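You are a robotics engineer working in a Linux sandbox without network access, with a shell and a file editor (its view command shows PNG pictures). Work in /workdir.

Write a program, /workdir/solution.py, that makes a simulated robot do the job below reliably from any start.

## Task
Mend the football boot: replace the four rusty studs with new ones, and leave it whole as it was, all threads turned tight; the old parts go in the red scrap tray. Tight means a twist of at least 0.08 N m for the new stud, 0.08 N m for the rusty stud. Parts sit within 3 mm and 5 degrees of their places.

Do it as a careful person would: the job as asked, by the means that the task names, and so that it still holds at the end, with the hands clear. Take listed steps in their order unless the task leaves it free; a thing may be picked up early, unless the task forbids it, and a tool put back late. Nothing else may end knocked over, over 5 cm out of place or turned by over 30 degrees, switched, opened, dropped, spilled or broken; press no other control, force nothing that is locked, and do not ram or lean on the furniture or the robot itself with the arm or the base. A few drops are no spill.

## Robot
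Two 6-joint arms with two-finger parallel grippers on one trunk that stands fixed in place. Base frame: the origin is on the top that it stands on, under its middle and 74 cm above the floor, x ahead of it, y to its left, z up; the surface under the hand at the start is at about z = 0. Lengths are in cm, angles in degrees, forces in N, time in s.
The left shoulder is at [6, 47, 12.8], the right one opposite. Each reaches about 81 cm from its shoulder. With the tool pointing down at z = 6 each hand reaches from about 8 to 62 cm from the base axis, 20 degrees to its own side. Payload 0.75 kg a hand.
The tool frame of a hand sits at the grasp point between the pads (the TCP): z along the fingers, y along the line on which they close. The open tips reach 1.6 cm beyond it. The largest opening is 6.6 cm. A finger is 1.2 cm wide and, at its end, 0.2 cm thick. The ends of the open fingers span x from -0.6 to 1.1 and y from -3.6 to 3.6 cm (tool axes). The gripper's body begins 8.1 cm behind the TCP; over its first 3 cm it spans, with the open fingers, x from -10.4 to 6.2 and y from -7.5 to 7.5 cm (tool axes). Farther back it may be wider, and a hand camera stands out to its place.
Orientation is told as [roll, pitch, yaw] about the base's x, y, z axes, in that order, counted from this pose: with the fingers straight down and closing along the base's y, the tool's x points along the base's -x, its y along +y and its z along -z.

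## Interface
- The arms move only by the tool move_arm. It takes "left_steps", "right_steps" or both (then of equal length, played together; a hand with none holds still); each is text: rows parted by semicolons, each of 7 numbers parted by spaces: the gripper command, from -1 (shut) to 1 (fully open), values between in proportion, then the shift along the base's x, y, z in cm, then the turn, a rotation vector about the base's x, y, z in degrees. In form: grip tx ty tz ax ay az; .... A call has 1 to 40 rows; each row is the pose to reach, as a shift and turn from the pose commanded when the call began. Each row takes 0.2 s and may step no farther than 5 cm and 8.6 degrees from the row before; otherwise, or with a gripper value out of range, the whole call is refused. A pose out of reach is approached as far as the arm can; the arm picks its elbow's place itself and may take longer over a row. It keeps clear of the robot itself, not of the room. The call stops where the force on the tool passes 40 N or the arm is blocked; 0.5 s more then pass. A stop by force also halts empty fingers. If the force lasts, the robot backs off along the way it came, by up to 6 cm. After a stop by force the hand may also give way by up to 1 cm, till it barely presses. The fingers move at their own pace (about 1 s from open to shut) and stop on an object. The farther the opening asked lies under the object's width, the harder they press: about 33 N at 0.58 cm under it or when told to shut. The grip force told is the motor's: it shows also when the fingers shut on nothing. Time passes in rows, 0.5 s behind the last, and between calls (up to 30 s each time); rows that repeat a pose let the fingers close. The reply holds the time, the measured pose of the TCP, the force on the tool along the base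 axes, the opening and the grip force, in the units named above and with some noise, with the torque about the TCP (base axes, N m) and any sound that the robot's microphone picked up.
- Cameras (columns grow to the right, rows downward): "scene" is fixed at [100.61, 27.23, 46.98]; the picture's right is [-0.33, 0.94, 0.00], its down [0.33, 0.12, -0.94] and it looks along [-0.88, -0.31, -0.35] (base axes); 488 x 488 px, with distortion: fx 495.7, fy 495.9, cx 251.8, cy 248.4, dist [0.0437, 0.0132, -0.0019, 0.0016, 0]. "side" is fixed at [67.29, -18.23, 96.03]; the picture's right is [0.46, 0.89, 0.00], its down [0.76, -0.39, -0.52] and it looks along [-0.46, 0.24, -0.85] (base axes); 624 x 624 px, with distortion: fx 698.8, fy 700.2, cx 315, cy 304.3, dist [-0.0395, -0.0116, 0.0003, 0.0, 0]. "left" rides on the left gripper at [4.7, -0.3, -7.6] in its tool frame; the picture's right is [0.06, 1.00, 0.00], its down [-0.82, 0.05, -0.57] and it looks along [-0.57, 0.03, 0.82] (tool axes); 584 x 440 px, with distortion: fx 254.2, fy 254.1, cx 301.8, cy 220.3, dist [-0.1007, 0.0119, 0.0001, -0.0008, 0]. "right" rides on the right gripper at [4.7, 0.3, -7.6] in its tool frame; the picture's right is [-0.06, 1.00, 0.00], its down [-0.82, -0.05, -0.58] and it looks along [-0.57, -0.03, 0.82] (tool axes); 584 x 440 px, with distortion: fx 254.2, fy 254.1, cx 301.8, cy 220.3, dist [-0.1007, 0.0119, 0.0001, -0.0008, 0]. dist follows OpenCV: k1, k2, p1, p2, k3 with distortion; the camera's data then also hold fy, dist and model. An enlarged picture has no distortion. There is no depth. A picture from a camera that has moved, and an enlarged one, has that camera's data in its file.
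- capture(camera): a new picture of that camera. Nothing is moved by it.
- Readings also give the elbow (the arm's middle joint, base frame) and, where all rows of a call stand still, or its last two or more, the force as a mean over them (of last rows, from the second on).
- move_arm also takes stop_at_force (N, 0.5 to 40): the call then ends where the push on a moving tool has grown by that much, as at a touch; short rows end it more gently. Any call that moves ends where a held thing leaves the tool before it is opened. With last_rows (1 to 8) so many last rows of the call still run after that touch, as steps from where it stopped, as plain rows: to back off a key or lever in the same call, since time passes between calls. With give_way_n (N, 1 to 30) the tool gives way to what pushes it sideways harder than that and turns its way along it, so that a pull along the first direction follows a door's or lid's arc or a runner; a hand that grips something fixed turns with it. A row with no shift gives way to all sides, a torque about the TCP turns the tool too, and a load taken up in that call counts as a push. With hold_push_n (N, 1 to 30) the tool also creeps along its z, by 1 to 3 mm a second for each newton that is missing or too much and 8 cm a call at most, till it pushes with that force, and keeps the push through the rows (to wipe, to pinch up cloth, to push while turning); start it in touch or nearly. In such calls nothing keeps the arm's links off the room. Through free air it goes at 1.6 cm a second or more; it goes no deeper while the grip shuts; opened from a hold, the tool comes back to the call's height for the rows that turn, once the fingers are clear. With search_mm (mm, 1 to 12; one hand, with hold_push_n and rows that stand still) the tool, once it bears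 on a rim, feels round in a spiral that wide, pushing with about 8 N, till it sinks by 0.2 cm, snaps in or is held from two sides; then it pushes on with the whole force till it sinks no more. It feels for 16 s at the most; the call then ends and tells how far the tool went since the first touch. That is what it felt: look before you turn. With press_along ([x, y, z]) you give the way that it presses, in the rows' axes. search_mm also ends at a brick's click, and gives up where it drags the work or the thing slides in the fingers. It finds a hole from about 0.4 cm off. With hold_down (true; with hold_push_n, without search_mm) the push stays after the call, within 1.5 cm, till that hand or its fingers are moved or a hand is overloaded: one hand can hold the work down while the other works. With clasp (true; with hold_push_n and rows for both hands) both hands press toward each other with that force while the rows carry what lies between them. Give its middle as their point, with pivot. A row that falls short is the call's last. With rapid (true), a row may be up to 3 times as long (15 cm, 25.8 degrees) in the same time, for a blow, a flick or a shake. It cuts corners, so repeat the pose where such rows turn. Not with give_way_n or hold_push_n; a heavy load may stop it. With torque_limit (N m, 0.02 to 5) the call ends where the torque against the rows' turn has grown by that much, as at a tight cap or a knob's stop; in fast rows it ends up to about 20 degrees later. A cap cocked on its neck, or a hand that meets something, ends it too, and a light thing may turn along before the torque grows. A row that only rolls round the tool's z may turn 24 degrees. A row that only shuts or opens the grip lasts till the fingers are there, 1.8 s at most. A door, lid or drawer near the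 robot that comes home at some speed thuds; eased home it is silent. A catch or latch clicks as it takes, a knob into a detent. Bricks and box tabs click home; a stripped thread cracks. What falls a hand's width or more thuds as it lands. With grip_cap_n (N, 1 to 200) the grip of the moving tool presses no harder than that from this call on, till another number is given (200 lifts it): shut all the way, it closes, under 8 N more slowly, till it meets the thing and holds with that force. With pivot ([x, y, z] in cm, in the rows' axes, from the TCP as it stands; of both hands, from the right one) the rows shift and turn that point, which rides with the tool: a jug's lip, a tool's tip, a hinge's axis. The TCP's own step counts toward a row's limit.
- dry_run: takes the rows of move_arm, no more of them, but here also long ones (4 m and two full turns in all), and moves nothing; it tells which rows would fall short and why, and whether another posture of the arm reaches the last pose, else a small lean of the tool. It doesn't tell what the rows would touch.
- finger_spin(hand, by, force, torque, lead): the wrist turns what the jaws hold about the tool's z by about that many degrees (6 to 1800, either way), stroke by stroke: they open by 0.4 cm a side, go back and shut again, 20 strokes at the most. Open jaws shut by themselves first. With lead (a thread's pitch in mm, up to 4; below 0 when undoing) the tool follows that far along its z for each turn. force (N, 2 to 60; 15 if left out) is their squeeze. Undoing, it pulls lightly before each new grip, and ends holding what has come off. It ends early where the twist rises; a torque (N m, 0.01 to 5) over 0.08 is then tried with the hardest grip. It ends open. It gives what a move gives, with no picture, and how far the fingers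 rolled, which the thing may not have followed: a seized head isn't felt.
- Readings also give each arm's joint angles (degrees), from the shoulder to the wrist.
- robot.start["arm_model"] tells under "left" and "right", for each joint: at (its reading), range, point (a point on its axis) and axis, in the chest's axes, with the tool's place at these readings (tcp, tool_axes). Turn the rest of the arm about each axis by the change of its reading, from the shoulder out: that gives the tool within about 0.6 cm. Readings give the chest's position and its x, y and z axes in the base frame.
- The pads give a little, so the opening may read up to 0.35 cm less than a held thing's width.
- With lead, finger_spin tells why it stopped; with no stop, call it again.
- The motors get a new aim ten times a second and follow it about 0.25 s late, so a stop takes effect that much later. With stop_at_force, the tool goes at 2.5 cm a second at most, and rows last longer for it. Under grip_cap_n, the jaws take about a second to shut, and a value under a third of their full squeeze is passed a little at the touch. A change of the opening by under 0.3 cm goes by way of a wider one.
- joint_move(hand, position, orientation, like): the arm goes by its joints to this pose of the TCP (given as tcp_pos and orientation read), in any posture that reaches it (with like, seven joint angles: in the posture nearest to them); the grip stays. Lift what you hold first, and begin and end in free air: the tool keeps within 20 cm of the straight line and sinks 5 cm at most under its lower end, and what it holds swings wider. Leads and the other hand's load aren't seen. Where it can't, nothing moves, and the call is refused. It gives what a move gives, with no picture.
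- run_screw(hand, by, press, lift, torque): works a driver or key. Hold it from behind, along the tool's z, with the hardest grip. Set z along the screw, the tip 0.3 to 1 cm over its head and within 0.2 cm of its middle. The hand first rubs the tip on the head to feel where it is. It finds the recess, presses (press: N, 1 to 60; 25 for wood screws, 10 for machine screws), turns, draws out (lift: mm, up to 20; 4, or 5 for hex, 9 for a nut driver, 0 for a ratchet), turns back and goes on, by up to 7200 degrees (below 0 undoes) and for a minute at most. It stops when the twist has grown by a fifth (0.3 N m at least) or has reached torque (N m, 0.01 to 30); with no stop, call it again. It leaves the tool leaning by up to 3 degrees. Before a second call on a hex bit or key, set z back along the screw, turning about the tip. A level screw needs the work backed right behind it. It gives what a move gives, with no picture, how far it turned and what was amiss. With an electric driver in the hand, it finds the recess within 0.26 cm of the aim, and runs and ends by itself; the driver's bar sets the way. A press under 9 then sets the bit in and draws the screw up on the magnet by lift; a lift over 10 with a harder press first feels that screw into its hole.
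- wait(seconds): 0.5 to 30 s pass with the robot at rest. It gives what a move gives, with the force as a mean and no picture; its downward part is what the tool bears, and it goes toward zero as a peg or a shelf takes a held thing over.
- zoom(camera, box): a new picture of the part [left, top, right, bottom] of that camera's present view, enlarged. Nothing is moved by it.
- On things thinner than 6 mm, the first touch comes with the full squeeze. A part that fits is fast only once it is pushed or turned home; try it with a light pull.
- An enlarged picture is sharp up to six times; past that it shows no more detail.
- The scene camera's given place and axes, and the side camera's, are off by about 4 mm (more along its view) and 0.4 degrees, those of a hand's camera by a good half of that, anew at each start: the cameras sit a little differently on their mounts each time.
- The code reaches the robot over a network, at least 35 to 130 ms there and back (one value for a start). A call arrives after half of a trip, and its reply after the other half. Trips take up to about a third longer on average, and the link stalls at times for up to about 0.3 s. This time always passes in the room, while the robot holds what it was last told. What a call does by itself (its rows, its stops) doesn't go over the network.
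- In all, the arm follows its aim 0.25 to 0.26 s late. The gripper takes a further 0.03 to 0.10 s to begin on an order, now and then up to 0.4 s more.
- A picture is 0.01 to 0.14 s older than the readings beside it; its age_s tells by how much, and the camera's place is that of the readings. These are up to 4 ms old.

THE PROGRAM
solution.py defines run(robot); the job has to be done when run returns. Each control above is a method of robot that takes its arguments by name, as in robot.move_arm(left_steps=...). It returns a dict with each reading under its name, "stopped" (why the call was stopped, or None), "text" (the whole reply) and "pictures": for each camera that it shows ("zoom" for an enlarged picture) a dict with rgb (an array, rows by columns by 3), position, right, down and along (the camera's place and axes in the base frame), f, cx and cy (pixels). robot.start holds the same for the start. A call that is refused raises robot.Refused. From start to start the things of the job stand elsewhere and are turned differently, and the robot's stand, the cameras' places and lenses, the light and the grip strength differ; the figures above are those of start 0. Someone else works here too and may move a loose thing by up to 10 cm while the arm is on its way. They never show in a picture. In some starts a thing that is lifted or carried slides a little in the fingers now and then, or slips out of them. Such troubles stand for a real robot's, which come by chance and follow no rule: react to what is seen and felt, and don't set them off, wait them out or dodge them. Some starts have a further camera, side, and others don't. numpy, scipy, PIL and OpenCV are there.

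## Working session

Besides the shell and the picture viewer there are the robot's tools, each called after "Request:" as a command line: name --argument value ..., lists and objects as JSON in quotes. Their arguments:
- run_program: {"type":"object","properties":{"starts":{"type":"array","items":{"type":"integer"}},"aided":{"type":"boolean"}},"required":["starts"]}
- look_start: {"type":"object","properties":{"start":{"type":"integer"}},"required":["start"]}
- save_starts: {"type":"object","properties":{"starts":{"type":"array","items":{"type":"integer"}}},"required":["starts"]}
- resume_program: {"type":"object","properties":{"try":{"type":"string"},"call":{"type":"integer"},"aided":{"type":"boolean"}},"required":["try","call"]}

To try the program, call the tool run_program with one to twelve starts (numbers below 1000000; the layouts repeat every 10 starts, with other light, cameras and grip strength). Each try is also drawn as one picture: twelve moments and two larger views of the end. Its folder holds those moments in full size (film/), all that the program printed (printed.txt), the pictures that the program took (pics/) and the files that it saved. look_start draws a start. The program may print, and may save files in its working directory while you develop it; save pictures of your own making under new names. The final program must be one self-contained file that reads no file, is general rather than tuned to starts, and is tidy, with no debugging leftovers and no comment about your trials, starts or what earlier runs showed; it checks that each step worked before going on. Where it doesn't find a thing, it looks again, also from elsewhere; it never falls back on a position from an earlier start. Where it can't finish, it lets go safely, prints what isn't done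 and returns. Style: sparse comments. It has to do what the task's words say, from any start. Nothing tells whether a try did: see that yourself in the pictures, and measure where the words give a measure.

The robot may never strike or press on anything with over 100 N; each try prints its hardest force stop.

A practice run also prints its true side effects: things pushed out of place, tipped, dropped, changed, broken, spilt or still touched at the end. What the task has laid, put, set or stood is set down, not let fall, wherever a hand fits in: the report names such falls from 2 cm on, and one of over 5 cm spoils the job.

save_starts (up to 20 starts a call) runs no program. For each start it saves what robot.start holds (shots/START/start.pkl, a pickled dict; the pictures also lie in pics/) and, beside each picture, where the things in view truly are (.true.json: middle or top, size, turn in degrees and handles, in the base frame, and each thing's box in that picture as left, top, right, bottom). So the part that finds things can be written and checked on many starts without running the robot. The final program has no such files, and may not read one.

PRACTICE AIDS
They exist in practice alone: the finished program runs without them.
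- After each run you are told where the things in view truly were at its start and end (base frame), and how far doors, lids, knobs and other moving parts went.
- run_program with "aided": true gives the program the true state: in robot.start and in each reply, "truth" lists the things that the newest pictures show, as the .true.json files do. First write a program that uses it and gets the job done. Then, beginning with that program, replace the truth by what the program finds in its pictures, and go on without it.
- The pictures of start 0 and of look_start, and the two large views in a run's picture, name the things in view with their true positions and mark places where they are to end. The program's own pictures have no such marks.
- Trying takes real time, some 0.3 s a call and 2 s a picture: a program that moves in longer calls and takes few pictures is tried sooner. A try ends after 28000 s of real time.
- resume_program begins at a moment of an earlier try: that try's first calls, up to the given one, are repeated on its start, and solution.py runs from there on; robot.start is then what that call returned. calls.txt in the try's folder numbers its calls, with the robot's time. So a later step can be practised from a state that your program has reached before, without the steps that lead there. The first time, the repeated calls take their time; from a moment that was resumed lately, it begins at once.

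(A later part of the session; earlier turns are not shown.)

```bash
cd /workdir; mkdir -p dev; cat > dev/base.py <<'EOF'
import numpy as np, cv2, pickle, json
from scipy.spatial.transform import Rotation as Rot
R0 = np.diag([-1., 1., -1.])
def pose(r, h):
    return np.array(r[h+'_tcp_pos'], float), Rot.from_euler('xyz', r[h+'_orientation'], degrees=True).as_matrix() @ R0
def rows(g, dp, dr, step=3.0, rstep=7.0, hold=0):
    dp=np.array(dp,float); dr=np.array(dr,float)
    n = int(max(1, np.ceil(np.linalg.norm(dp)/step), np.ceil(np.linalg.norm(dr)/rstep)))
    out = [np.r_[g, dp*(i+1)/n, dr*(i+1)/n] for i in range(n)]
    out += [out[-1]]*hold
    return '; '.join(' '.join('%.3f' % v for v in r) for r in out)
class H:
    def __init__(s, robot):
        s.robot=robot; s.r=robot.start; s.g={'left':1,'right':1}; s.n=0; s.log=[]
    def rep(s, r, h, tag=''):
        s.r=r
        print(tag, 't', r['time_s'], r[h+'_tcp_pos'], r[h+'_orientation'], 'F', r[h+'_contact_force'], 'T', r[h+'_torque'], 'gap', r[h+'_finger_gap'], r[h+'_grip_force'], 'stop', r['stopped'], list(r.get('pictures',{})))
        return r
    def rel(s, h, dp=(0,0,0), dr=(0,0,0), g=None, step=3.0, hold=1, rstep=7.0, **kw):
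        if g is not None: s.g[h]=g
        return s.rep(s.robot.move_arm(**{h+'_steps': rows(s.g[h], dp, dr, step=step, rstep=rstep, hold=hold)}, **kw), h, 'rel %s %s'%(np.round(dp,2),np.round(dr,1)))
    def go(s, h, p, R=None, n=2, **kw):
        for i in range(n):
            p0,Rc=pose(s.r,h)
            dr=np.zeros(3) if R is None else Rot.from_matrix(R@Rc.T).as_rotvec(degrees=True)
            s.rel(h, np.array(p)-p0, dr, **kw)
        return s.r
    def cap(s, cam, tag=''):
        r=s.robot.capture(camera=cam)
        s.log.append((tag,cam,r)); return r
    def zoom(s, cam, box, tag=''):
        r=s.robot.zoom(camera=cam, box=[int(b) for b in box])
        s.log.append((tag,'zoom',r)); return r
    def save(s):
        pickle.dump(s.log, open('log.pkl','wb'))
def ori(roll=0,pitch=0,yaw=0):
    return Rot.from_euler('xyz',[roll,pitch,yaw],degrees=True).as_matrix()@R0
def proj(pic, P):
    d=np.array(P,float)-pic['position']; z=d@pic['along']
    x=d@pic['right']/z; y=d@pic['down']/z
    k=pic.get('dist',np.zeros(5)); r2=x*x+y*y; f=1+k[0]*r2+k[1]*r2*r2
    return np.array([pic['cx']+pic['f']*x*f, pic['cy']+pic.get('fy',pic['f'])*y*f])
def truth(r,name):
    t=r['truth']
    if isinstance(t,dict): t=t['things']
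    return [x for x in t if x['name']==name]
EOF
cat > dev/e1.py <<'EOF'
def run(robot):
    s=H(robot)
    print(robot.start['truth'])
    st=[t for t in truth(robot.start,'new stud') if t['centre'][2]<5]
    h='left'
    r=s.go(h,[36,12,24],ori())
    print(r['text']); print(r.keys())
    r=s.cap('left','boot'); print(r['text']); print(r['truth'])
    pic=r['pictures']['left']
    for P in ([34.8,14.8,14.9],[39.4,14.8,15.1]):
        u=proj(pic,P); r=s.zoom('left',[u[0]-50,u[1]-50,u[0]+50,u[1]+50],'bootz')
    print(r['text']); print({k:(v if k!='rgb' else v.shape) for k,v in r['pictures']['zoom'].items()})
    s.go(h,[40,30,24],ori(),n=1)
    for t in st:
        c=np.array(t['centre'])
        if c[1]<22: continue
        s.go(h,c+[0,0,5],ori())
        r=s.cap('left','stud%d'%t['tilt']); pic=r['pictures']['left']
        u=proj(pic,c); s.zoom('left',[u[0]-50,u[1]-50,u[0]+50,u[1]+50],'studz')
    s.rel(h,[0,0,5])
    for d in [0.05]*6+[-0.05]*8+[0.2]*3+[-0.2]*3:
        s.rel(h,[d,0,0])
    for d in [0.1]*6+[-0.1]*8:
        s.rel(h,[0,d,0])
    for d in [0.1]*6+[-0.1]*8:
        s.rel(h,[0,0,d])
    s.rel(h,g=-1,hold=5); s.cap('left','shut')
    s.rel(h,g=-0.45,hold=5); s.cap('left','1.8')
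    s.rel(h,g=0,hold=5); s.cap('left','half')
    s.save()
EOF
cat dev/base.py dev/e1.py > solution.py
```

```text
(no output)
```

Request:
run_program --starts '[4]' --aided true

```text
start 4: the program ran to its end; ended at 70 s after 73 calls; force stops 0; side effects: none; picture: runs/002_start4/film.png
truly, at the start (base frame, cm): new stud middle [43.9, 28.6, 1.1], turned 97.0 degrees; new stud middle [39.4, 14.8, 15.1], turned -90.0 degrees; new stud middle [42.7, 19.5, 0.9], turned -151.0 degrees; new stud middle [26.4, 28.6, 0.9], turned 91.0 degrees; new stud middle [34.0, -3.2, 15.1], turned -90.0 degrees; new stud middle [48.5, 24.6, 1.1], turned -2.0 degrees; rusty stud middle [34.8, 14.8, 14.9], turned -90.0 degrees; rusty stud middle [33.8, 2.4, 14.9], turned -90.0 degrees; rusty stud middle [40.5, 2.4, 14.9], turned -90.0 degrees; rusty stud middle [39.9, -3.2, 14.9], turned -90.0 degrees; scrap top [39.9, -25.2, 0.4], turned -87.0 degrees; football boot middle [37.0, 4.3, 7.3], turned -90.0 degrees; stud board middle [36.0, 32.8, 0.9], turned -90.0 degrees; red scrap tray middle [39.9, -25.2, 1.2], turned -87.0 degrees
truly, at the end (base frame, cm): new stud middle [43.9, 28.6, 1.1], turned 97.0 degrees; new stud middle [39.4, 14.8, 15.1], turned -90.0 degrees; new stud middle [42.7, 19.5, 0.9], turned -151.0 degrees; new stud middle [26.4, 28.6, 0.9], turned 91.0 degrees; new stud middle [34.0, -3.2, 15.1], turned -90.0 degrees; new stud middle [48.5, 24.6, 1.1], turned -2.0 degrees; rusty stud middle [34.8, 14.8, 14.9], turned -90.0 degrees; rusty stud middle [33.8, 2.4, 14.9], turned -90.0 degrees; rusty stud middle [40.5, 2.4, 14.9], turned -90.0 degrees; rusty stud middle [39.9, -3.2, 14.9], turned -90.0 degrees; scrap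 top [39.9, -25.2, 0.4], turned -87.0 degrees; stud board middle [36.0, 32.8, 0.9], turned -90.0 degrees; football boot middle [37.0, 4.3, 7.3], turned -90.0 degrees; red scrap tray middle [39.9, -25.2, 1.2], turned -87.0 degrees
ne []
rel [ 0.  -0.1  0. ] [0 0 0] t 49.5 [48.59, 24.38, 10.07] [0.4, 1.3, 0.2] F [-1.9, 1.6, -3.3] T [-0.03, -0.1, -0.03] gap 6.61 0.0 stop None []
rel [0.  0.  0.1] [0 0 0] t 50.5 [48.6, 24.36, 10.1] [0.4, 1.2, 0.2] F [-2.6, 1.8, -3.9] T [-0.16, -0.26, 0.01] gap 6.61 0.1 stop None []
rel [0.  0.  0.1] [0 0 0] t 51.5 [48.54, 24.41, 10.14] [0.5, 1.4, 0.1] F [-4.7, 3.1, -4.6] T [-0.18, -0.22, -0.03] gap 6.61 0.1 stop None []
rel [0.  0.  0.1] [0 0 0] t 52.5 [48.55, 24.39, 10.24] [0.5, 1.4, 0.2] F [-4.8, 2.4, -3.8] T [-0.17, -0.27, 0.01] gap 6.61 0.0 stop None []
rel [0.  0.  0.1] [0 0 0] t 53.4 [48.56, 24.38, 10.32] [0.5, 1.4, 0.2] F [-5.6, 3.1, -5.0] T [-0.17, -0.28, -0.02] gap 6.61 0.0 stop None []
rel [0.  0.  0.1] [0 0 0] t 54.4 [48.57, 24.36, 10.45] [0.5, 1.4, 0.2] F [-5.3, 2.5, -4.9] T [-0.13, -0.22, 0.0] gap 6.61 0.0 stop None []
rel [0.  0.  0.1] [0 0 0] t 55.4 [48.58, 24.35, 10.5] [0.5, 1.4, 0.2] F [-2.9, 0.8, -4.2] T [-0.13, -0.3, 0.0] gap 6.61 0.2 stop None []
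rel [ 0.   0.  -0.1] [0 0 0] t 56.4 [48.58, 24.36, 10.55] [0.5, 1.3, 0.1] F [0.0, 1.1, -2.2] T [-0.09, -0.13, -0.03] gap 6.61 0.1 stop None []
rel [ 0.   0.  -0.1] [0 0 0] t 57.4 [48.59, 24.35, 10.57] [0.5, 1.3, 0.1] F [1.8, -0.7, -1.5] T [0.0, 0.04, 0.02] gap 6.61 0.0 stop None []
rel [ 0.   0.  -0.1] [0 0 0] t 58.3 [48.59, 24.34, 10.58] [0.5, 1.3, 0.1] F [4.3, -2.5, 1.4] T [0.12, 0.29, 0.01] gap 6.61 0.0 stop None []
rel [ 0.   0.  -0.1] [0 0 0] t 59.3 [48.63, 24.32, 10.58] [0.4, 1.2, 0.1] F [5.2, -2.1, 1.5] T [0.17, 0.25, 0.0] gap 6.61 0.1 stop None []
rel [ 0.   0.  -0.1] [0 0 0] t 60.3 [48.69, 24.27, 10.56] [0.3, 1.0, 0.1] F [8.3, -4.1, 2.9] T [0.15, 0.26, -0.03] gap 6.61 0.0 stop None []
rel [ 0.   0.  -0.1] [0 0 0] t 61.3 [48.71, 24.26, 10.55] [0.3, 0.9, 0.1] F [6.4, -3.5, 2.7] T [0.11, 0.28, 0.01] gap 6.61 0.0 stop None []
rel [ 0.   0.  -0.1] [0 0 0] t 62.2 [48.75, 24.23, 10.53] [0.2, 0.8, 0.1] F [6.2, -2.8, 3.0] T [0.14, 0.32, 0.04] gap 6.61 0.1 stop None []
rel [ 0.   0.  -0.1] [0 0 0] t 63.2 [48.74, 24.23, 10.51] [0.2, 0.8, 0.1] F [5.0, -2.4, 2.9] T [0.13, 0.27, -0.03] gap 6.61 0.1 stop None []
rel [0 0 0] [0 0 0] t 65.8 [48.72, 24.22, 10.45] [0.2, 0.8, 0.1] F [4.8, -2.0, 2.0] T [0.02, 0.23, -0.01] gap 0.0 22.3 stop None []
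rel [0 0 0] [0 0 0] t 67.9 [48.67, 24.17, 10.4] [0.0, 0.8, 0.1] F [6.4, -3.7, 1.9] T [0.25, 0.23, 0.04] gap 1.79 0.0 stop None []
rel [0 0 0] [0 0 0] t 69.9 [48.69, 24.24, 10.37] [0.1, 0.8, 0.0] F [3.4, -1.2, 0.3] T [0.0, 0.09, 0.0] gap 3.31 0.1 stop None []
```

```bash
cd /workdir; ls runs/002_start4 runs/002_start4/pics | head -70; tail -n +2 runs/002_start4/printed.txt | cut -c1-260 | head -110
```

```text
runs/002_start4:
calls.txt
film
film.png
log.pkl
pics
printed.txt
solution.py

runs/002_start4/pics:
000_left.json
000_left.png
000_right.json
000_right.png
000_scene.json
000_scene.png
000_side.json
000_side.png
003_left.json
003_left.png
004_zoom.json
004_zoom.png
005_zoom.json
005_zoom.png
010_left.json
010_left.png
011_zoom.json
011_zoom.png
015_left.json
015_left.png
016_zoom.json
016_zoom.png
019_left.json
019_left.png
020_zoom.json
020_zoom.png
080_left.json
080_left.png
082_left.json
082_left.png
085_left.json
085_left.png
rel [ 9.96 -0.94 -9.01] [-0.6 -0.2  0. ] t 1.8 [35.68, 12.14, 24.39] [-0.4, -0.4, -0.2] F [2.6, -3.0, 4.2] T [0.29, 0.1, 0.02] gap 6.61 0.1 stop None []
rel [ 0.32 -0.14 -0.39] [0.4 0.4 0.2] t 2.8 [36.08, 12.07, 23.65] [0.0, 0.4, 0.2] F [-9.9, 10.7, -7.2] T [-0.22, -0.24, 0.03] gap 6.61 0.0 stop None []
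time_s: 2.8
left_tcp_pos: [36.08, 12.07, 23.65]
left_orientation: [0.0, 0.4, 0.2]
left_contact_force: [-9.9, 10.7, -7.2]
left_torque: [-0.22, -0.24, 0.03]
left_finger_gap: 6.61
left_grip_force: 0.0
left_joint angles: [49.1, 21.8, 0.0, 58.3, 0.4, 100.3, 49.3]
left_elbow: [16.91, 34.42, 38.48]
right_tcp_pos: [30.05, -47.03, 32.58]
right_orientation: [0.1, 0.4, 0.1]
right_contact_force: [-0.4, -0.8, 1.2]
right_torque: [0.09, 0.0, 0.02]
right_finger_gap: 6.61
right_grip_force: 0.0
right_joint angles: [-0.1, -19.3, 0.0, 90.8, 0.1, 108.9, -0.3]
right_elbow: [1.7, -47.0, 43.1]
left joints allow a turn about the tool's z of: [220.0, -120.0]
chest position: [-0.01, -0.02, 12.79]
chest axes: [[1.0, 0.0, 0.0], [0.0, 1.0, 0.0], [0.0, 0.0, 1.0]]
dict_keys(['stopped', 'text', 'time_s', 'left_tcp_pos', 'left_orientation', 'left_contact_force', 'left_torque', 'left_finger_gap', 'left_grip_force', 'left_joint angles', 'left_elbow', 'right_tcp_pos', 'right_orientation', 'right_contact_force', 'right_torque
taken
[{'name': 'new stud', 'centre': [43.9, 28.6, 1.1], 'size': [1.8, 1.8, 2.2], 'yaw': 97.0, 'tilt': 180, 'foot_top_z': [0.0, 2.2]}, {'name': 'new stud', 'centre': [39.4, 14.8, 15.1], 'size': [1.8, 1.8, 2.2], 'yaw': -90.0, 'tilt': 0, 'foot_top_z': [14.0, 16.2]}, {
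4.33 times; it has an f, cx and cy of its own
{'position': array([31.45, 11.72, 31.22]), 'right': array([-0.0629,  0.998 ,  0.001 ]), 'down': array([0.8214, 0.0512, 0.568 ]), 'along': array([ 0.5669,  0.0365, -0.823 ]), 'f': 1100.6, 'cx': 130.8, 'cy': 378.3, 'age_s': 0.082, 'rgb': (443, 584, 3)}
rel [ 3.92 17.93  0.35] [ 0.  -0.4 -0.2] t 5.2 [40.35, 29.69, 23.38] [0.4, 1.5, 0.0] F [11.2, -6.1, 5.0] T [0.07, 0.32, -0.01] gap 6.61 0.1 stop None []
rel [  3.55  -1.09 -17.28] [-0.4 -1.5  0. ] t 7.1 [43.57, 28.83, 7.41] [-0.9, -1.5, 0.0] F [1.2, -1.1, 5.0] T [0.07, 0.3, 0.07] gap 6.61 0.1 stop None []
rel [ 0.33 -0.23 -1.31] [0.9 1.5 0. ] t 8.1 [43.56, 28.91, 5.61] [0.1, 0.4, -0.1] F [-8.6, 4.4, -0.6] T [-0.05, 0.04, 0.01] gap 6.61 0.0 stop None []
rel [-17.16  -0.31   0.29] [-0.1 -0.4  0.1] t 10.3 [26.72, 28.56, 5.72] [0.8, 0.3, 0.3] F [7.2, -6.1, -1.2] T [0.16, 0.29, 0.04] gap 6.61 0.1 stop None []
rel [-0.32  0.04  0.18] [-0.8 -0.3 -0.3] t 11.4 [26.46, 28.67, 5.81] [0.2, -0.1, 0.0] F [7.4, -5.5, -1.6] T [0.27, 0.15, 0.0] gap 6.61 0.1 stop None []
rel [22.04 -4.07  0.29] [-0.2  0.1 -0. ] t 13.9 [48.12, 24.58, 6.23] [-0.6, -0.7, -0.3] F [-10.5, 6.1, -0.9] T [-0.05, -0.31, -0.02] gap 6.61 0.1 stop None []
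rel [ 0.38  0.02 -0.13] [0.6 0.7 0.3] t 14.9 [48.5, 24.54, 5.99] [-0.2, 0.1, -0.1] F [-11.9, 5.2, -1.8] T [-0.16, -0.26, 0.0] gap 6.61 0.1 stop None []
rel [0 0 5] [0 0 0] t 16.2 [48.44, 24.54, 9.15] [0.8, 2.1, 0.0] F [-1.1, 0.3, -6.5] T [-0.18, -0.26, -0.01] gap 6.61 0.0 stop None []
rel [0.05 0.   0.  ] [0 0 0] t 17.2 [48.55, 24.48, 9.33] [0.7, 1.9, 0.0] F [0.3, -1.0, -6.0] T [-0.2, -0.18, 0.01] gap 6.61 0.1 stop None []
rel [0.05 0.   0.  ] [0 0 0] t 18.3 [48.62, 24.49, 9.47] [0.6, 1.8, 0.0] F [-2.1, 0.9, -5.8] T [-0.18, -0.25, -0.01] gap 6.61 0.1 stop None []
rel [0.05 0.   0.  ] [0 0 0] t 19.3 [48.68, 24.45, 9.55] [0.6, 1.6, 0.1] F [-3.7, 0.5, -5.4] T [-0.16, -0.22, 0.02] gap 6.61 0.0 stop None []
rel [0.05 0.   0.  ] [0 0 0] t 20.2 [48.78, 24.45, 9.68] [0.5, 1.5, 0.1] F [-5.1, 1.3, -4.7] T [-0.17, -0.26, 0.02] gap 6.61 0.0 stop None []
rel [0.05 0.   0.  ] [0 0 0] t 21.2 [48.8, 24.45, 9.72] [0.5, 1.4, 0.1] F [-3.3, 1.7, -4.9] T [-0.18, -0.22, 0.02] gap 6.61 0.1 stop None []
rel [0.05 0.   0.  ] [0 0 0] t 22.2 [48.87, 24.42, 9.92] [0.4, 1.3, 0.1] F [-4.8, 1.8, -3.9] T [-0.19, -0.26, 0.03] gap 6.61 0.0 stop None []
rel [-0.05  0.    0.  ] [0 0 0] t 23.2 [48.88, 24.42, 9.94] [0.4, 1.3, 0.1] F [3.6, -2.0, -1.8] T [-0.08, -0.03, -0.03] gap 6.61 0.0 stop None []
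rel [-0.05  0.    0.  ] [0 0 0] t 24.1 [48.88, 24.43, 9.96] [0.4, 1.3, 0.1] F [2.7, -2.3, -1.5] T [-0.09, -0.06, 0.01] gap 6.61 0.1 stop None []
rel [-0.05  0.    0.  ] [0 0 0] t 25.1 [48.87, 24.46, 9.98] [0.4, 1.2, 0.1] F [3.1, -0.6, -1.5] T [-0.09, -0.06, 0.02] gap 6.61 0.2 stop None []
rel [-0.05  0.    0.  ] [0 0 0] t 26.1 [48.86, 24.46, 9.99] [0.4, 1.2, 0.1] F [6.0, -2.8, 0.2] T [-0.04, 0.13, -0.02] gap 6.61 0.0 stop None []
rel [-0.05  0.    0.  ] [0 0 0] t 27.1 [48.86, 24.46, 10.0] [0.4, 1.2, 0.1] F [5.3, -2.1, 1.0] T [0.0, 0.1, 0.0] gap 6.61 0.0 stop None []
rel [-0.05  0.    0.  ] [0 0 0] t 28.1 [48.85, 24.46, 10.0] [0.4, 1.2, 0.2] F [8.8, -4.5, -0.4] T [0.03, 0.17, 0.0] gap 6.61 0.0 stop None []
rel [-0.05  0.    0.  ] [0 0 0] t 29.0 [48.8, 24.49, 9.9] [0.5, 1.4, 0.2] F [12.1, -6.0, 0.6] T [0.08, 0.26, 0.0] gap 6.61 0.1 stop None []
rel [-0.05  0.    0.  ] [0 0 0] t 30.0 [48.79, 24.49, 9.89] [0.5, 1.4, 0.2] F [11.9, -5.1, 0.7] T [0.06, 0.23, 0.0] gap 6.61 0.0 stop None []
rel [0.2 0.  0. ] [0 0 0] t 31.0 [48.78, 24.49, 9.91] [0.5, 1.4, 0.2] F [0.1, 0.5, -2.2] T [-0.07, 0.02, 0.02] gap 6.61 0.1 stop None []
rel [0.2 0.  0. ] [0 0 0] t 32.0 [48.88, 24.43, 10.14] [0.3, 1.1, 0.2] F [-7.1, 2.5, -4.1] T [-0.17, -0.23, 0.05] gap 6.61 0.0 stop None []
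rel [0.2 0.  0. ] [0 0 0] t 33.0 [49.14, 24.38, 10.56] [0.1, 0.8, 0.2] F [-9.0, 4.7, -3.4] T [-0.18, -0.24, 0.07] gap 6.61 0.1 stop None []
rel [-0.2  0.   0. ] [0 0 0] t 33.9 [49.15, 24.38, 10.57] [0.1, 0.8, 0.2] F [4.1, -2.1, 0.1] T [0.04, 0.13, -0.01] gap 6.61 0.0 stop None []
rel [-0.2  0.   0. ] [0 0 0] t 34.9 [48.95, 24.49, 10.3] [0.4, 1.2, 0.2] F [9.3, -4.8, 1.1] T [0.12, 0.27, 0.03] gap 6.61 0.1 stop None []
rel [-0.2  0.   0. ] [0 0 0] t 35.9 [48.8, 24.56, 10.07] [0.5, 1.4, 0.2] F [11.2, -5.2, 1.6] T [0.09, 0.28, 0.0] gap 6.61 0.2 stop None []
rel [0.  0.1 0. ] [0 0 0] t 36.9 [48.78, 24.56, 10.07] [0.5, 1.4, 0.2] F [9.9, -5.0, 0.7] T [0.12, 0.28, -0.01] gap 6.61 0.0 stop None []
rel [0.  0.1 0. ] [0 0 0] t 37.8 [48.69, 24.6, 9.93] [0.6, 1.6, 0.2] F [9.6, -5.4, 1.2] T [0.1, 0.2, 0.01] gap 6.61 0.0 stop None []
rel [0.  0.1 0. ] [0 0 0] t 38.8 [48.65, 24.63, 9.88] [0.6, 1.6, 0.2] F [10.8, -6.6, 1.6] T [0.16, 0.3, 0.05] gap 6.61 0.1 stop None []
rel [0.  0.1 0. ] [0 0 0] t 39.8 [48.62, 24.72, 9.73] [0.7, 1.7, 0.2] F [12.2, -6.9, 0.9] T [0.12, 0.31, 0.02] gap 6.61 0.0 stop None []
rel [0.  0.1 0. ] [0 0 0] t 40.8 [48.66, 24.87, 9.75] [0.7, 1.7, 0.2] F [11.7, -6.6, 0.8] T [0.08, 0.21, 0.04] gap 6.61 0.0 stop None []
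rel [0.  0.1 0. ] [0 0 0] t 41.7 [48.61, 24.96, 9.65] [0.7, 1.9, 0.2] F [13.2, -7.1, 1.2] T [0.12, 0.27, 0.03] gap 6.61 0.0 stop None []
rel [ 0.  -0.1  0. ] [0 0 0] t 42.7 [48.61, 24.97, 9.66] [0.7, 1.8, 0.2] F [9.9, -5.5, 0.1] T [0.13, 0.27, 0.05] gap 6.61 0.1 stop None []
rel [ 0.  -0.1  0. ] [0 0 0] t 43.7 [48.61, 24.97, 9.67] [0.7, 1.8, 0.2] F [7.8, -3.4, -0.2] T [0.08, 0.2, -0.03] gap 6.61 0.1 stop None []
rel [ 0.  -0.1  0. ] [0 0 0] t 44.7 [48.61, 24.97, 9.7] [0.7, 1.8, 0.2] F [2.4, -0.6, -2.2] T [0.0, 0.1, -0.04] gap 6.61 0.0 stop None []
rel [ 0.  -0.1  0. ] [0 0 0] t 45.6 [48.57, 24.83, 9.74] [0.7, 1.7, 0.2] F [0.1, 0.3, -4.0] T [-0.02, -0.05, -0.02] gap 6.61 0.1 stop None []
rel [ 0.  -0.1  0. ] [0 0 0] t 46.6 [48.58, 24.81, 9.77] [0.6, 1.7, 0.2] F [0.5, 0.2, -2.9] T [-0.05, -0.05, -0.03] gap 6.61 0.1 stop None []
rel [ 0.  -0.1  0. ] [0 0 0] t 47.6 [48.55, 24.65, 9.83] [0.6, 1.6, 0.2] F [-4.9, 3.6, -4.5] T [-0.06, -0.12, -0.02] gap 6.61 0.0 stop None []
rel [ 0.  -0.1  0. ] [0 0 0] t 48.6 [48.56, 24.59, 9.92] [0.5, 1.4, 0.2] F [-5.4, 3.2, -3.5] T [-0.11, -0.15, -0.02] gap 6.61 0.0 stop None []
rel [ 0.  -0.1  0. ] [0 0 0] t 49.5 [48.59, 24.38, 10.07] [0.4, 1.3, 0.2] F [-1.9, 1.6, -3.3] T [-0.03, -0.1, -0.03] gap 6.61 0.0 stop None []
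rel [0.  0.  0.1] [0 0 0] t 50.5 [48.6, 24.36, 10.1] [0.4, 1.2, 0.2] F [-2.6, 1.8, -3.9] T [-0.16, -0.26, 0.01] gap 6.61 0.1 stop None []
rel [0.  0.  0.1] [0 0 0] t 51.5 [48.54, 24.41, 10.14] [0.5, 1.4, 0.1] F [-4.7, 3.1, -4.6] T [-0.18, -0.22, -0.03] gap 6.61 0.1 stop None []
rel [0.  0.  0.1] [0 0 0] t 52.5 [48.55, 24.39, 10.24] [0.5, 1.4, 0.2] F [-4.8, 2.4, -3.8] T [-0.17, -0.27, 0.01] gap 6.61 0.0 stop None []
rel [0.  0.  0.1] [0 0 0] t 53.4 [48.56, 24.38, 10.32] [0.5, 1.4, 0.2] F [-5.6, 3.1, -5.0] T [-0.17, -0.28, -0.02] gap 6.61 0.0 stop None []
rel [0.  0.  0.1] [0 0 0] t 54.4 [48.57, 24.36, 10.45] [0.5, 1.4, 0.2] F [-5.3, 2.5, -4.9] T [-0.13, -0.22, 0.0] gap 6.61 0.0 stop None []
rel [0.  0.  0.1] [0 0 0] t 55.4 [48.58, 24.35, 10.5] [0.5, 1.4, 0.2] F [-2.9, 0.8, -4.2] T [-0.13, -0.3, 0.0] gap 6.61 0.2 stop None []
rel [ 0.   0.  -0.1] [0 0 0] t 56.4 [48.58, 24.36, 10.55] [0.5, 1.3, 0.1] F [0.0, 1.1, -2.2] T [-0.09, -0.13, -0.03] gap 6.61 0.1 stop None []
rel [ 0.   0.  -0.1] [0 0 0] t 57.4 [48.59, 24.35, 10.57] [0.5, 1.3, 0.1] F [1.8, -0.7, -1.5] T [0.0, 0.04, 0.02] gap 6.61 0.0 stop None []
rel [ 0.   0.  -0.1] [0 0 0] t 58.3 [48.59, 24.34, 10.58] [0.5, 1.3, 0.1] F [4.3, -2.5, 1.4] T [0.12, 0.29, 0.01] gap 6.61 0.0 stop None []
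rel [ 0.   0.  -0.1] [0 0 0] t 59.3 [48.63, 24.32, 10.58] [0.4, 1.2, 0.1] F [5.2, -2.1, 1.5] T [0.17, 0.25, 0.0] gap 6.61 0.1 stop None []
rel [ 0.   0.  -0.1] [0 0 0] t 60.3 [48.69, 24.27, 10.56] [0.3, 1.0, 0.1] F [8.3, -4.1, 2.9] T [0.15, 0.26, -0.03] gap 6.61 0.0 stop None []
rel [ 0.   0.  -0.1] [0 0 0] t 61.3 [48.71, 24.26, 10.55] [0.3, 0.9, 0.1] F [6.4, -3.5, 2.7] T [0.11, 0.28, 0.01] gap 6.61 0.0 stop None []
rel [ 0.   0.  -0.1] [0 0 0] t 62.2 [48.75, 24.23, 10.53] [0.2, 0.8, 0.1] F [6.2, -2.8, 3.0] T [0.14, 0.32, 0.04] gap 6.61 0.1 stop None []
rel [ 0.   0.  -0.1] [0 0 0] t 63.2 [48.74, 24.23, 10.51] [0.2, 0.8, 0.1] F [5.0, -2.4, 2.9] T [0.13, 0.27, -0.03] gap 6.61 0.1 stop None []
rel [0 0 0] [0 0 0] t 65.8 [48.72, 24.22, 10.45] [0.2, 0.8, 0.1] F [4.8, -2.0, 2.0] T [0.02, 0.23, -0.01] gap 0.0 22.3 stop None []
rel [0 0 0] [0 0 0] t 67.9 [48.67, 24.17, 10.4] [0.0, 0.8, 0.1] F [6.4, -3.7, 1.9] T [0.25, 0.23, 0.04] gap 1.79 0.0 stop None []
rel [0 0 0] [0 0 0] t 69.9 [48.69, 24.24, 10.37] [0.1, 0.8, 0.0] F [3.4, -1.2, 0.3] T [0.0, 0.09, 0.0] gap 3.31 0.1 stop None []
```

```bash
cd /workdir; cat > dev/mont.py <<'EOF'
import sys, cv2, numpy as np, os
# usage: mont.py out cols scale files...
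out=sys.argv[1]; cols=int(sys.argv[2]); sc=float(sys.argv[3]); fs=sys.argv[4:]
ims=[]
for f in fs:
    im=cv2.imread(f); im=cv2.resize(im,None,fx=sc,fy=sc,interpolation=cv2.INTER_AREA if sc<1 else cv2.INTER_CUBIC)
    cv2.putText(im,os.path.basename(f)[:-4],(3,14),0,0.5,(0,255,255),1); ims.append(im)
H=max(i.shape[0] for i in ims); W=max(i.shape[1] for i in ims)
rows=(len(ims)+cols-1)//cols
o=np.zeros((rows*H,cols*W,3),np.uint8)
for k,im in enumerate(ims):
    y,x=divmod(k,cols); o[y*H:y*H+im.shape[0],x*W:x*W+im.shape[1]]=im
cv2.imwrite(out,o)
EOF
cd runs/002_start4/pics; python3 /workdir/dev/mont.py /workdir/v/a.png 3 1 003_left.png 004_zoom.png 005_zoom.png 010_left.png 011_zoom.png 016_zoom.png 020_zoom.png 080_left.png 082_left.png; cat ../calls.txt | head -12 | cut -c1-200
```

```text
1 1.8 s move_arm
2 2.8 s move_arm
3 2.8 s capture
4 2.9 s zoom
5 3.0 s zoom
6 5.2 s move_arm
7 7.1 s move_arm
8 8.1 s move_arm
9 8.2 s capture
10 8.3 s zoom
11 10.3 s move_arm
12 11.4 s move_arm
```

View /workdir/v/a.png

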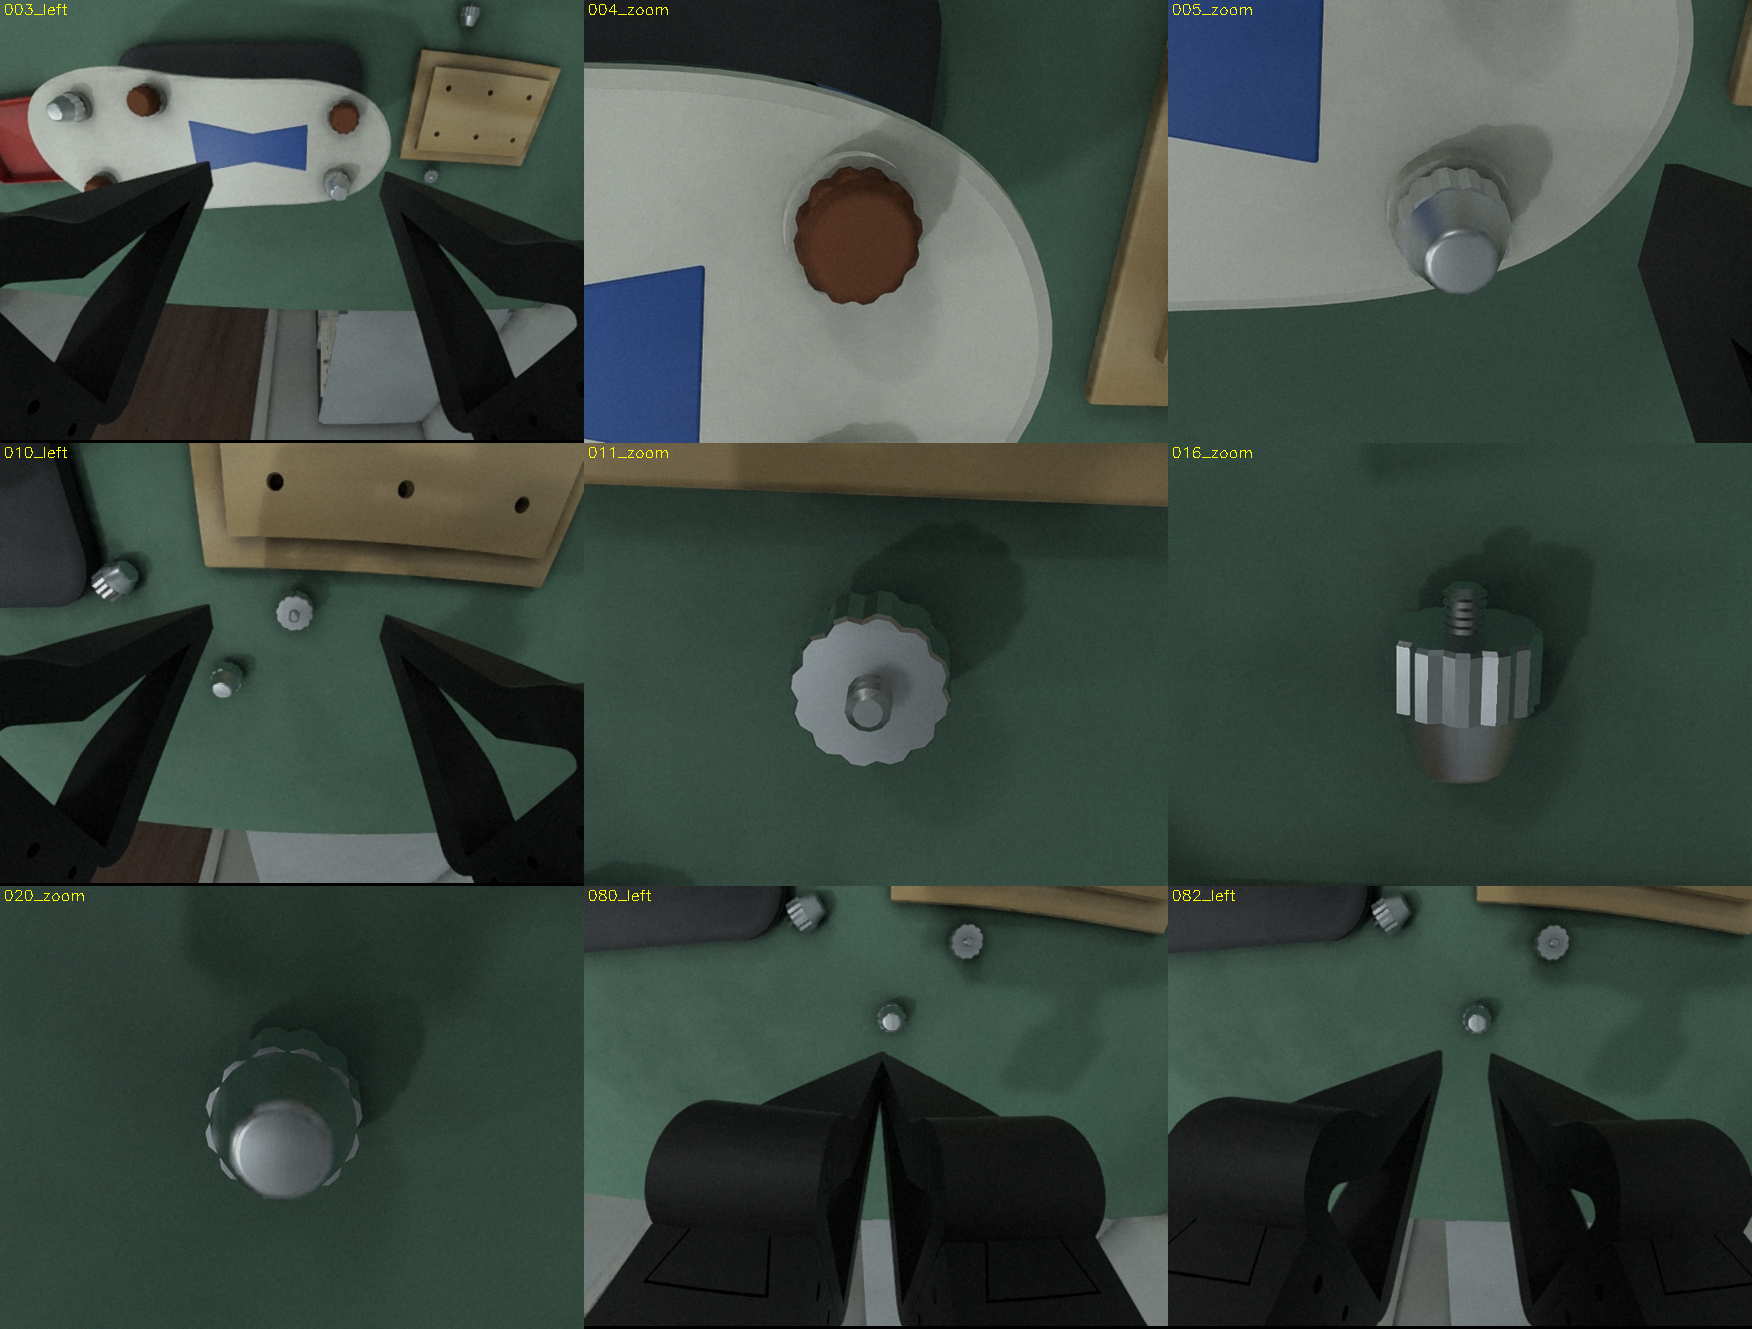

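```bash
cd /workdir; cat > dev/kin.py <<'EOF'
def rotv(v):
    return Rot.from_rotvec(np.asarray(v, float), degrees=True).as_matrix()
def logr(R):
    return Rot.from_matrix(R).as_rotvec(degrees=True)
J6 = [0, 1, 3, 4, 5, 6]
class Kin:
    def __init__(s, start, h):
        m = start['arm_model'][h]
        C = np.array(start['chest axes'], float).T
        o = np.array(start['chest position'], float)
        s.q0 = np.array(m['at'], float)[J6]
        s.lim = np.array(m['range'], float)[J6]
        s.pt = np.array(m['point'], float)[J6] @ C.T + o
        ax = np.array(m['axis'], float)[J6] @ C.T
        s.ax = ax / np.linalg.norm(ax, axis=1)[:, None]
        s.p0 = C @ np.array(m['tcp'], float) + o
        s.R0 = Rot.from_matrix(C @ np.array(m['tool_axes'], float).T).as_matrix()
    def fk(s, q, jac=False):
        R = np.eye(3); t = np.zeros(3); A = []; P = []
        for a, c, d in zip(s.ax, s.pt, np.radians(q - s.q0)):
            A.append(R @ a); P.append(R @ c + t)
            K = np.array([[0, -a[2], a[1]], [a[2], 0, -a[0]], [-a[1], a[0], 0]])
            Q = np.eye(3) + np.sin(d) * K + (1 - np.cos(d)) * K @ K
            t = t + R @ (c - Q @ c); R = R @ Q
        p = R @ s.p0 + t
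        if not jac:
            return p, R @ s.R0
        A = np.array(A); P = np.array(P)
        return p, R @ s.R0, np.vstack([np.cross(A, p - P).T * np.pi / 180, A.T]), P
    def ik(s, p, R, q):
        q = np.array(q, float)
        for _ in range(60):
            p1, R1, J, _ = s.fk(q, True)
            e = np.r_[p - p1, logr(R @ R1.T)]
            if np.abs(e).max() < 1e-4: break
            d = np.linalg.solve(J.T @ J + 1e-4 * np.eye(6), J.T @ e)
            q += d * min(1, 15 / np.abs(d).max())
        return q, np.abs(e).max()
def joints(r, h):
    return np.array(r[h + '_joint angles'], float)[J6]
EOF
cat > dev/e2.py <<'EOF'
def strip(r):
    return {k:v for k,v in r.items() if k not in('arm_model',)}
def run(robot):
    log=[]
    h='left'; K=Kin(robot.start,h)
    r=robot.move_arm(right_steps=rows(1,[0,-25,0],[0,0,0],step=4))
    p=np.array([32.,10,26]); R=ori()
    r=robot.joint_move(hand=h,position=list(p),orientation=[0,0,0]); print(r['text'])
    log.append(('jm',p,R,strip(r)))
    def mv(p1,R1,tag,hold=1,g=1):
        nonlocal p,R
        p1=np.array(p1,float)
        r=robot.move_arm(left_steps=rows(g,p1-p,logr(R1@R.T),hold=hold)); p,R=p1,R1
        log.append((tag,p,R,strip(r)))
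        if r['stopped']: print(tag,r['text'])
        return r
    def cap(tag):
        r=robot.capture(camera=h); log.append((tag,p,R,strip(r)))
    for i in range(4):
        r=robot.wait(seconds=1.5); log.append(('wait',p,R,strip(r)))
    cap('c')
    q0,_=K.ik(p,R,joints(r,h))
    for j in range(6):
        for d in [3,0,-3,0]:
            q=q0.copy(); q[j]+=d
            mv(*K.fk(q),'j%d'%j)
            if d==0:
                cap('j%d'%j)
    for j in range(6):
        for d in [0.3,0.6,0.9,1.2,1.5,1.8,1.5,1.2,0.9,0.6,0.3,0,-0.3,-0.6,-0.9,-1.2,-1.5,0]:
            q=q0.copy(); q[j]+=d
            mv(*K.fk(q),'s%d'%j,hold=0)
    for (P,o) in [([32,2,23],[0,0,0]),([36,2,21],[-8,-5,0]),([32,6,21],[0,0,-30]),([32,6,21],[0,0,-60]),([32,6,21],[0,0,-100]),([32,6,21],[0,0,30]),([32,6,21],[0,0,70]),
                  ([32,8,21],[0,20,0]),([32,8,21],[0,-20,0]),([32,4,21],[-25,0,0]),([32,4,21],[0,-35,-60]),([32,8,21],[0,0,0]),([32,20,24],[0,0,0]),([36,28,12],[0,0,0]),([36,28,8],[0,0,60]),([36,30,8],[0,0,-60]),([33,30,8],[0,-35,0]),([33,30,8],[0,30,0]),([33,30,20],[0,0,0])]:
        mv(P,ori(*o),'m',hold=2); cap('m')
    pickle.dump((strip(robot.start),robot.start['arm_model'],log),open('log.pkl','wb'))
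EOF
cat dev/base.py dev/kin.py dev/e2.py > solution.py
```

```text
(no output)
```

Request:
run_program --starts '[0,2]'

```text
start 0: the program ran to its end; ended at 173 s after 189 calls; force stops 0; side effects: none; picture: runs/003_start0/film.png
truly, at the start (base frame, cm): new stud middle [20.9, 24.9, 1.1], turned 39.0 degrees; new stud middle [34.3, 9.8, 15.1], turned -90.0 degrees; new stud middle [38.3, 25.2, 1.1], turned -61.0 degrees; new stud middle [37.7, 16.6, 1.1], turned -144.0 degrees; new stud middle [29.0, -8.2, 15.1], turned -90.0 degrees; new stud middle [40.6, 32.3, 1.1], turned 68.0 degrees; rusty stud middle [29.7, 9.8, 14.9], turned -90.0 degrees; rusty stud middle [28.8, -2.6, 14.9], turned -90.0 degrees; rusty stud middle [35.5, -2.6, 14.9], turned -90.0 degrees; rusty stud middle [34.9, -8.2, 14.9], turned -90.0 degrees; scrap top [29.2, -26.3, 0.4], turned -83.0 degrees; football boot middle [32.0, -0.7, 7.3], turned -90.0 degrees; stud board middle [31.0, 27.8, 0.9], turned -90.0 degrees; red scrap tray middle [29.2, -26.3, 1.2], turned -83.0 degrees
truly, at the end (base frame, cm): new stud middle [20.9, 24.9, 1.1], turned 39.0 degrees; new stud middle [34.3, 9.8, 15.1], turned -90.0 degrees; new stud middle [38.3, 25.2, 1.1], turned -61.0 degrees; new stud middle [37.7, 16.6, 1.1], turned -144.0 degrees; new stud middle [29.0, -8.2, 15.1], turned -90.0 degrees; new stud middle [40.6, 32.3, 1.1], turned 68.0 degrees; rusty stud middle [29.7, 9.8, 14.9], turned -90.0 degrees; rusty stud middle [28.8, -2.6, 14.9], turned -90.0 degrees; rusty stud middle [35.5, -2.6, 14.9], turned -90.0 degrees; rusty stud middle [34.9, -8.2, 14.9], turned -90.0 degrees; scrap top [29.2, -26.3, 0.4], turned -83.0 degrees; stud board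 middle [31.0, 27.8, 0.9], turned -90.0 degrees; football boot middle [32.0, -0.7, 7.3], turned -90.0 degrees; red scrap tray middle [29.2, -26.3, 1.2], turned -83.0 degrees
time_s: 3.0
left_tcp_pos: [31.83, 9.93, 25.87]
left_orientation: [0.3, 0.5, 0.1]
left_contact_force: [0.6, -0.9, 4.8]
left_torque: [0.18, 0.1, 0.06]
left_finger_gap: 6.59
left_grip_force: 0.1
left_joint angles: [55.0, 20.8, 0.0, 55.4, 0.2, 104.3, 55.2]
left_elbow: [15.3, 33.71, 38.69]
right_tcp_pos: [27.76, -33.67, 31.27]
right_orientation: [-0.1, 0.8, 0.1]
right_contact_force: [6.1, 5.1, 5.4]
right_torque: [0.09, -0.25, -0.02]
right_finger_gap: 6.59
right_grip_force: 0.1
right_joint angles: [31.2, -17.1, 0.0, 91.6, 0.4, 106.3, 31.2]
right_elbow: [3.31, -48.62, 43.2]
chest position: [0.0, 0.02, 12.79]
chest axes: [[1.0, 0.0, 0.0], [0.0, 1.0, 0.0], [0.0, 0.0, 1.0]]

start 2: the program ran to its end; ended at 181 s after 189 calls; force stops 0; side effects: none; picture: runs/003_start2/film.png
truly, at the start (base frame, cm): new stud middle [39.2, 30.2, 1.1], turned -97.0 degrees; new stud middle [34.4, 9.8, 15.1], turned -90.0 degrees; new stud middle [44.8, 3.6, 1.1], turned 134.0 degrees; new stud middle [43.1, 24.1, 1.1], turned 146.0 degrees; new stud middle [29.0, -8.2, 15.1], turned -90.0 degrees; new stud middle [35.2, 39.8, 1.1], turned -97.0 degrees; rusty stud middle [29.8, 9.8, 14.9], turned -90.0 degrees; rusty stud middle [28.8, -2.6, 14.9], turned -90.0 degrees; rusty stud middle [35.5, -2.6, 14.9], turned -90.0 degrees; rusty stud middle [34.9, -8.2, 14.9], turned -90.0 degrees; scrap top [28.7, -24.5, 0.4], turned -89.0 degrees; football boot middle [32.0, -0.7, 7.3], turned -90.0 degrees; stud board middle [31.0, 27.8, 0.9], turned -90.0 degrees; red scrap tray middle [28.7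, -24.5, 1.2], turned -89.0 degrees
truly, at the end (base frame, cm): new stud middle [39.2, 30.2, 1.1], turned -97.0 degrees; new stud middle [34.4, 9.8, 15.1], turned -90.0 degrees; new stud middle [44.8, 3.6, 1.1], turned 134.0 degrees; new stud middle [43.1, 24.1, 1.1], turned 146.0 degrees; new stud middle [29.0, -8.2, 15.1], turned -90.0 degrees; new stud middle [35.2, 39.8, 1.1], turned -97.0 degrees; rusty stud middle [29.8, 9.8, 14.9], turned -90.0 degrees; rusty stud middle [28.8, -2.6, 14.9], turned -90.0 degrees; rusty stud middle [35.5, -2.6, 14.9], turned -90.0 degrees; rusty stud middle [34.9, -8.2, 14.9], turned -90.0 degrees; scrap top [28.7, -24.5, 0.4], turned -89.0 degrees; stud board middle [31.0, 27.8, 0.9], turned -90.0 degrees; football boot middle [32.0, -0.7, 7.3], turned -90.0 degrees; red scrap tray middle [28.7, -24.5, 1.2], turned -89.0 degrees
time_s: 3.1
left_tcp_pos: [31.74, 10.2, 25.5]
left_orientation: [1.0, 0.8, -0.1]
left_contact_force: [-8.3, 10.3, -5.9]
left_torque: [0.25, 0.13, 0.04]
left_finger_gap: 6.6
left_grip_force: 0.1
left_joint angles: [55.0, 20.6, 0.0, 56.5, 0.1, 104.2, 54.9]
left_elbow: [15.31, 33.81, 38.8]
right_tcp_pos: [25.99, -38.32, 33.64]
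right_orientation: [0.0, 0.6, 0.1]
right_contact_force: [7.1, 3.4, 4.6]
right_torque: [0.12, -0.26, -0.03]
right_finger_gap: 6.6
right_grip_force: 0.0
right_joint angles: [23.2, -22.5, 0.0, 91.3, 0.3, 111.8, 23.2]
right_elbow: [0.5, -49.4, 42.8]
chest position: [0.02, 0.0, 12.81]
chest axes: [[1.0, 0.0, 0.0], [0.0, 1.0, 0.0], [0.0, 0.0, 1.0]]
```

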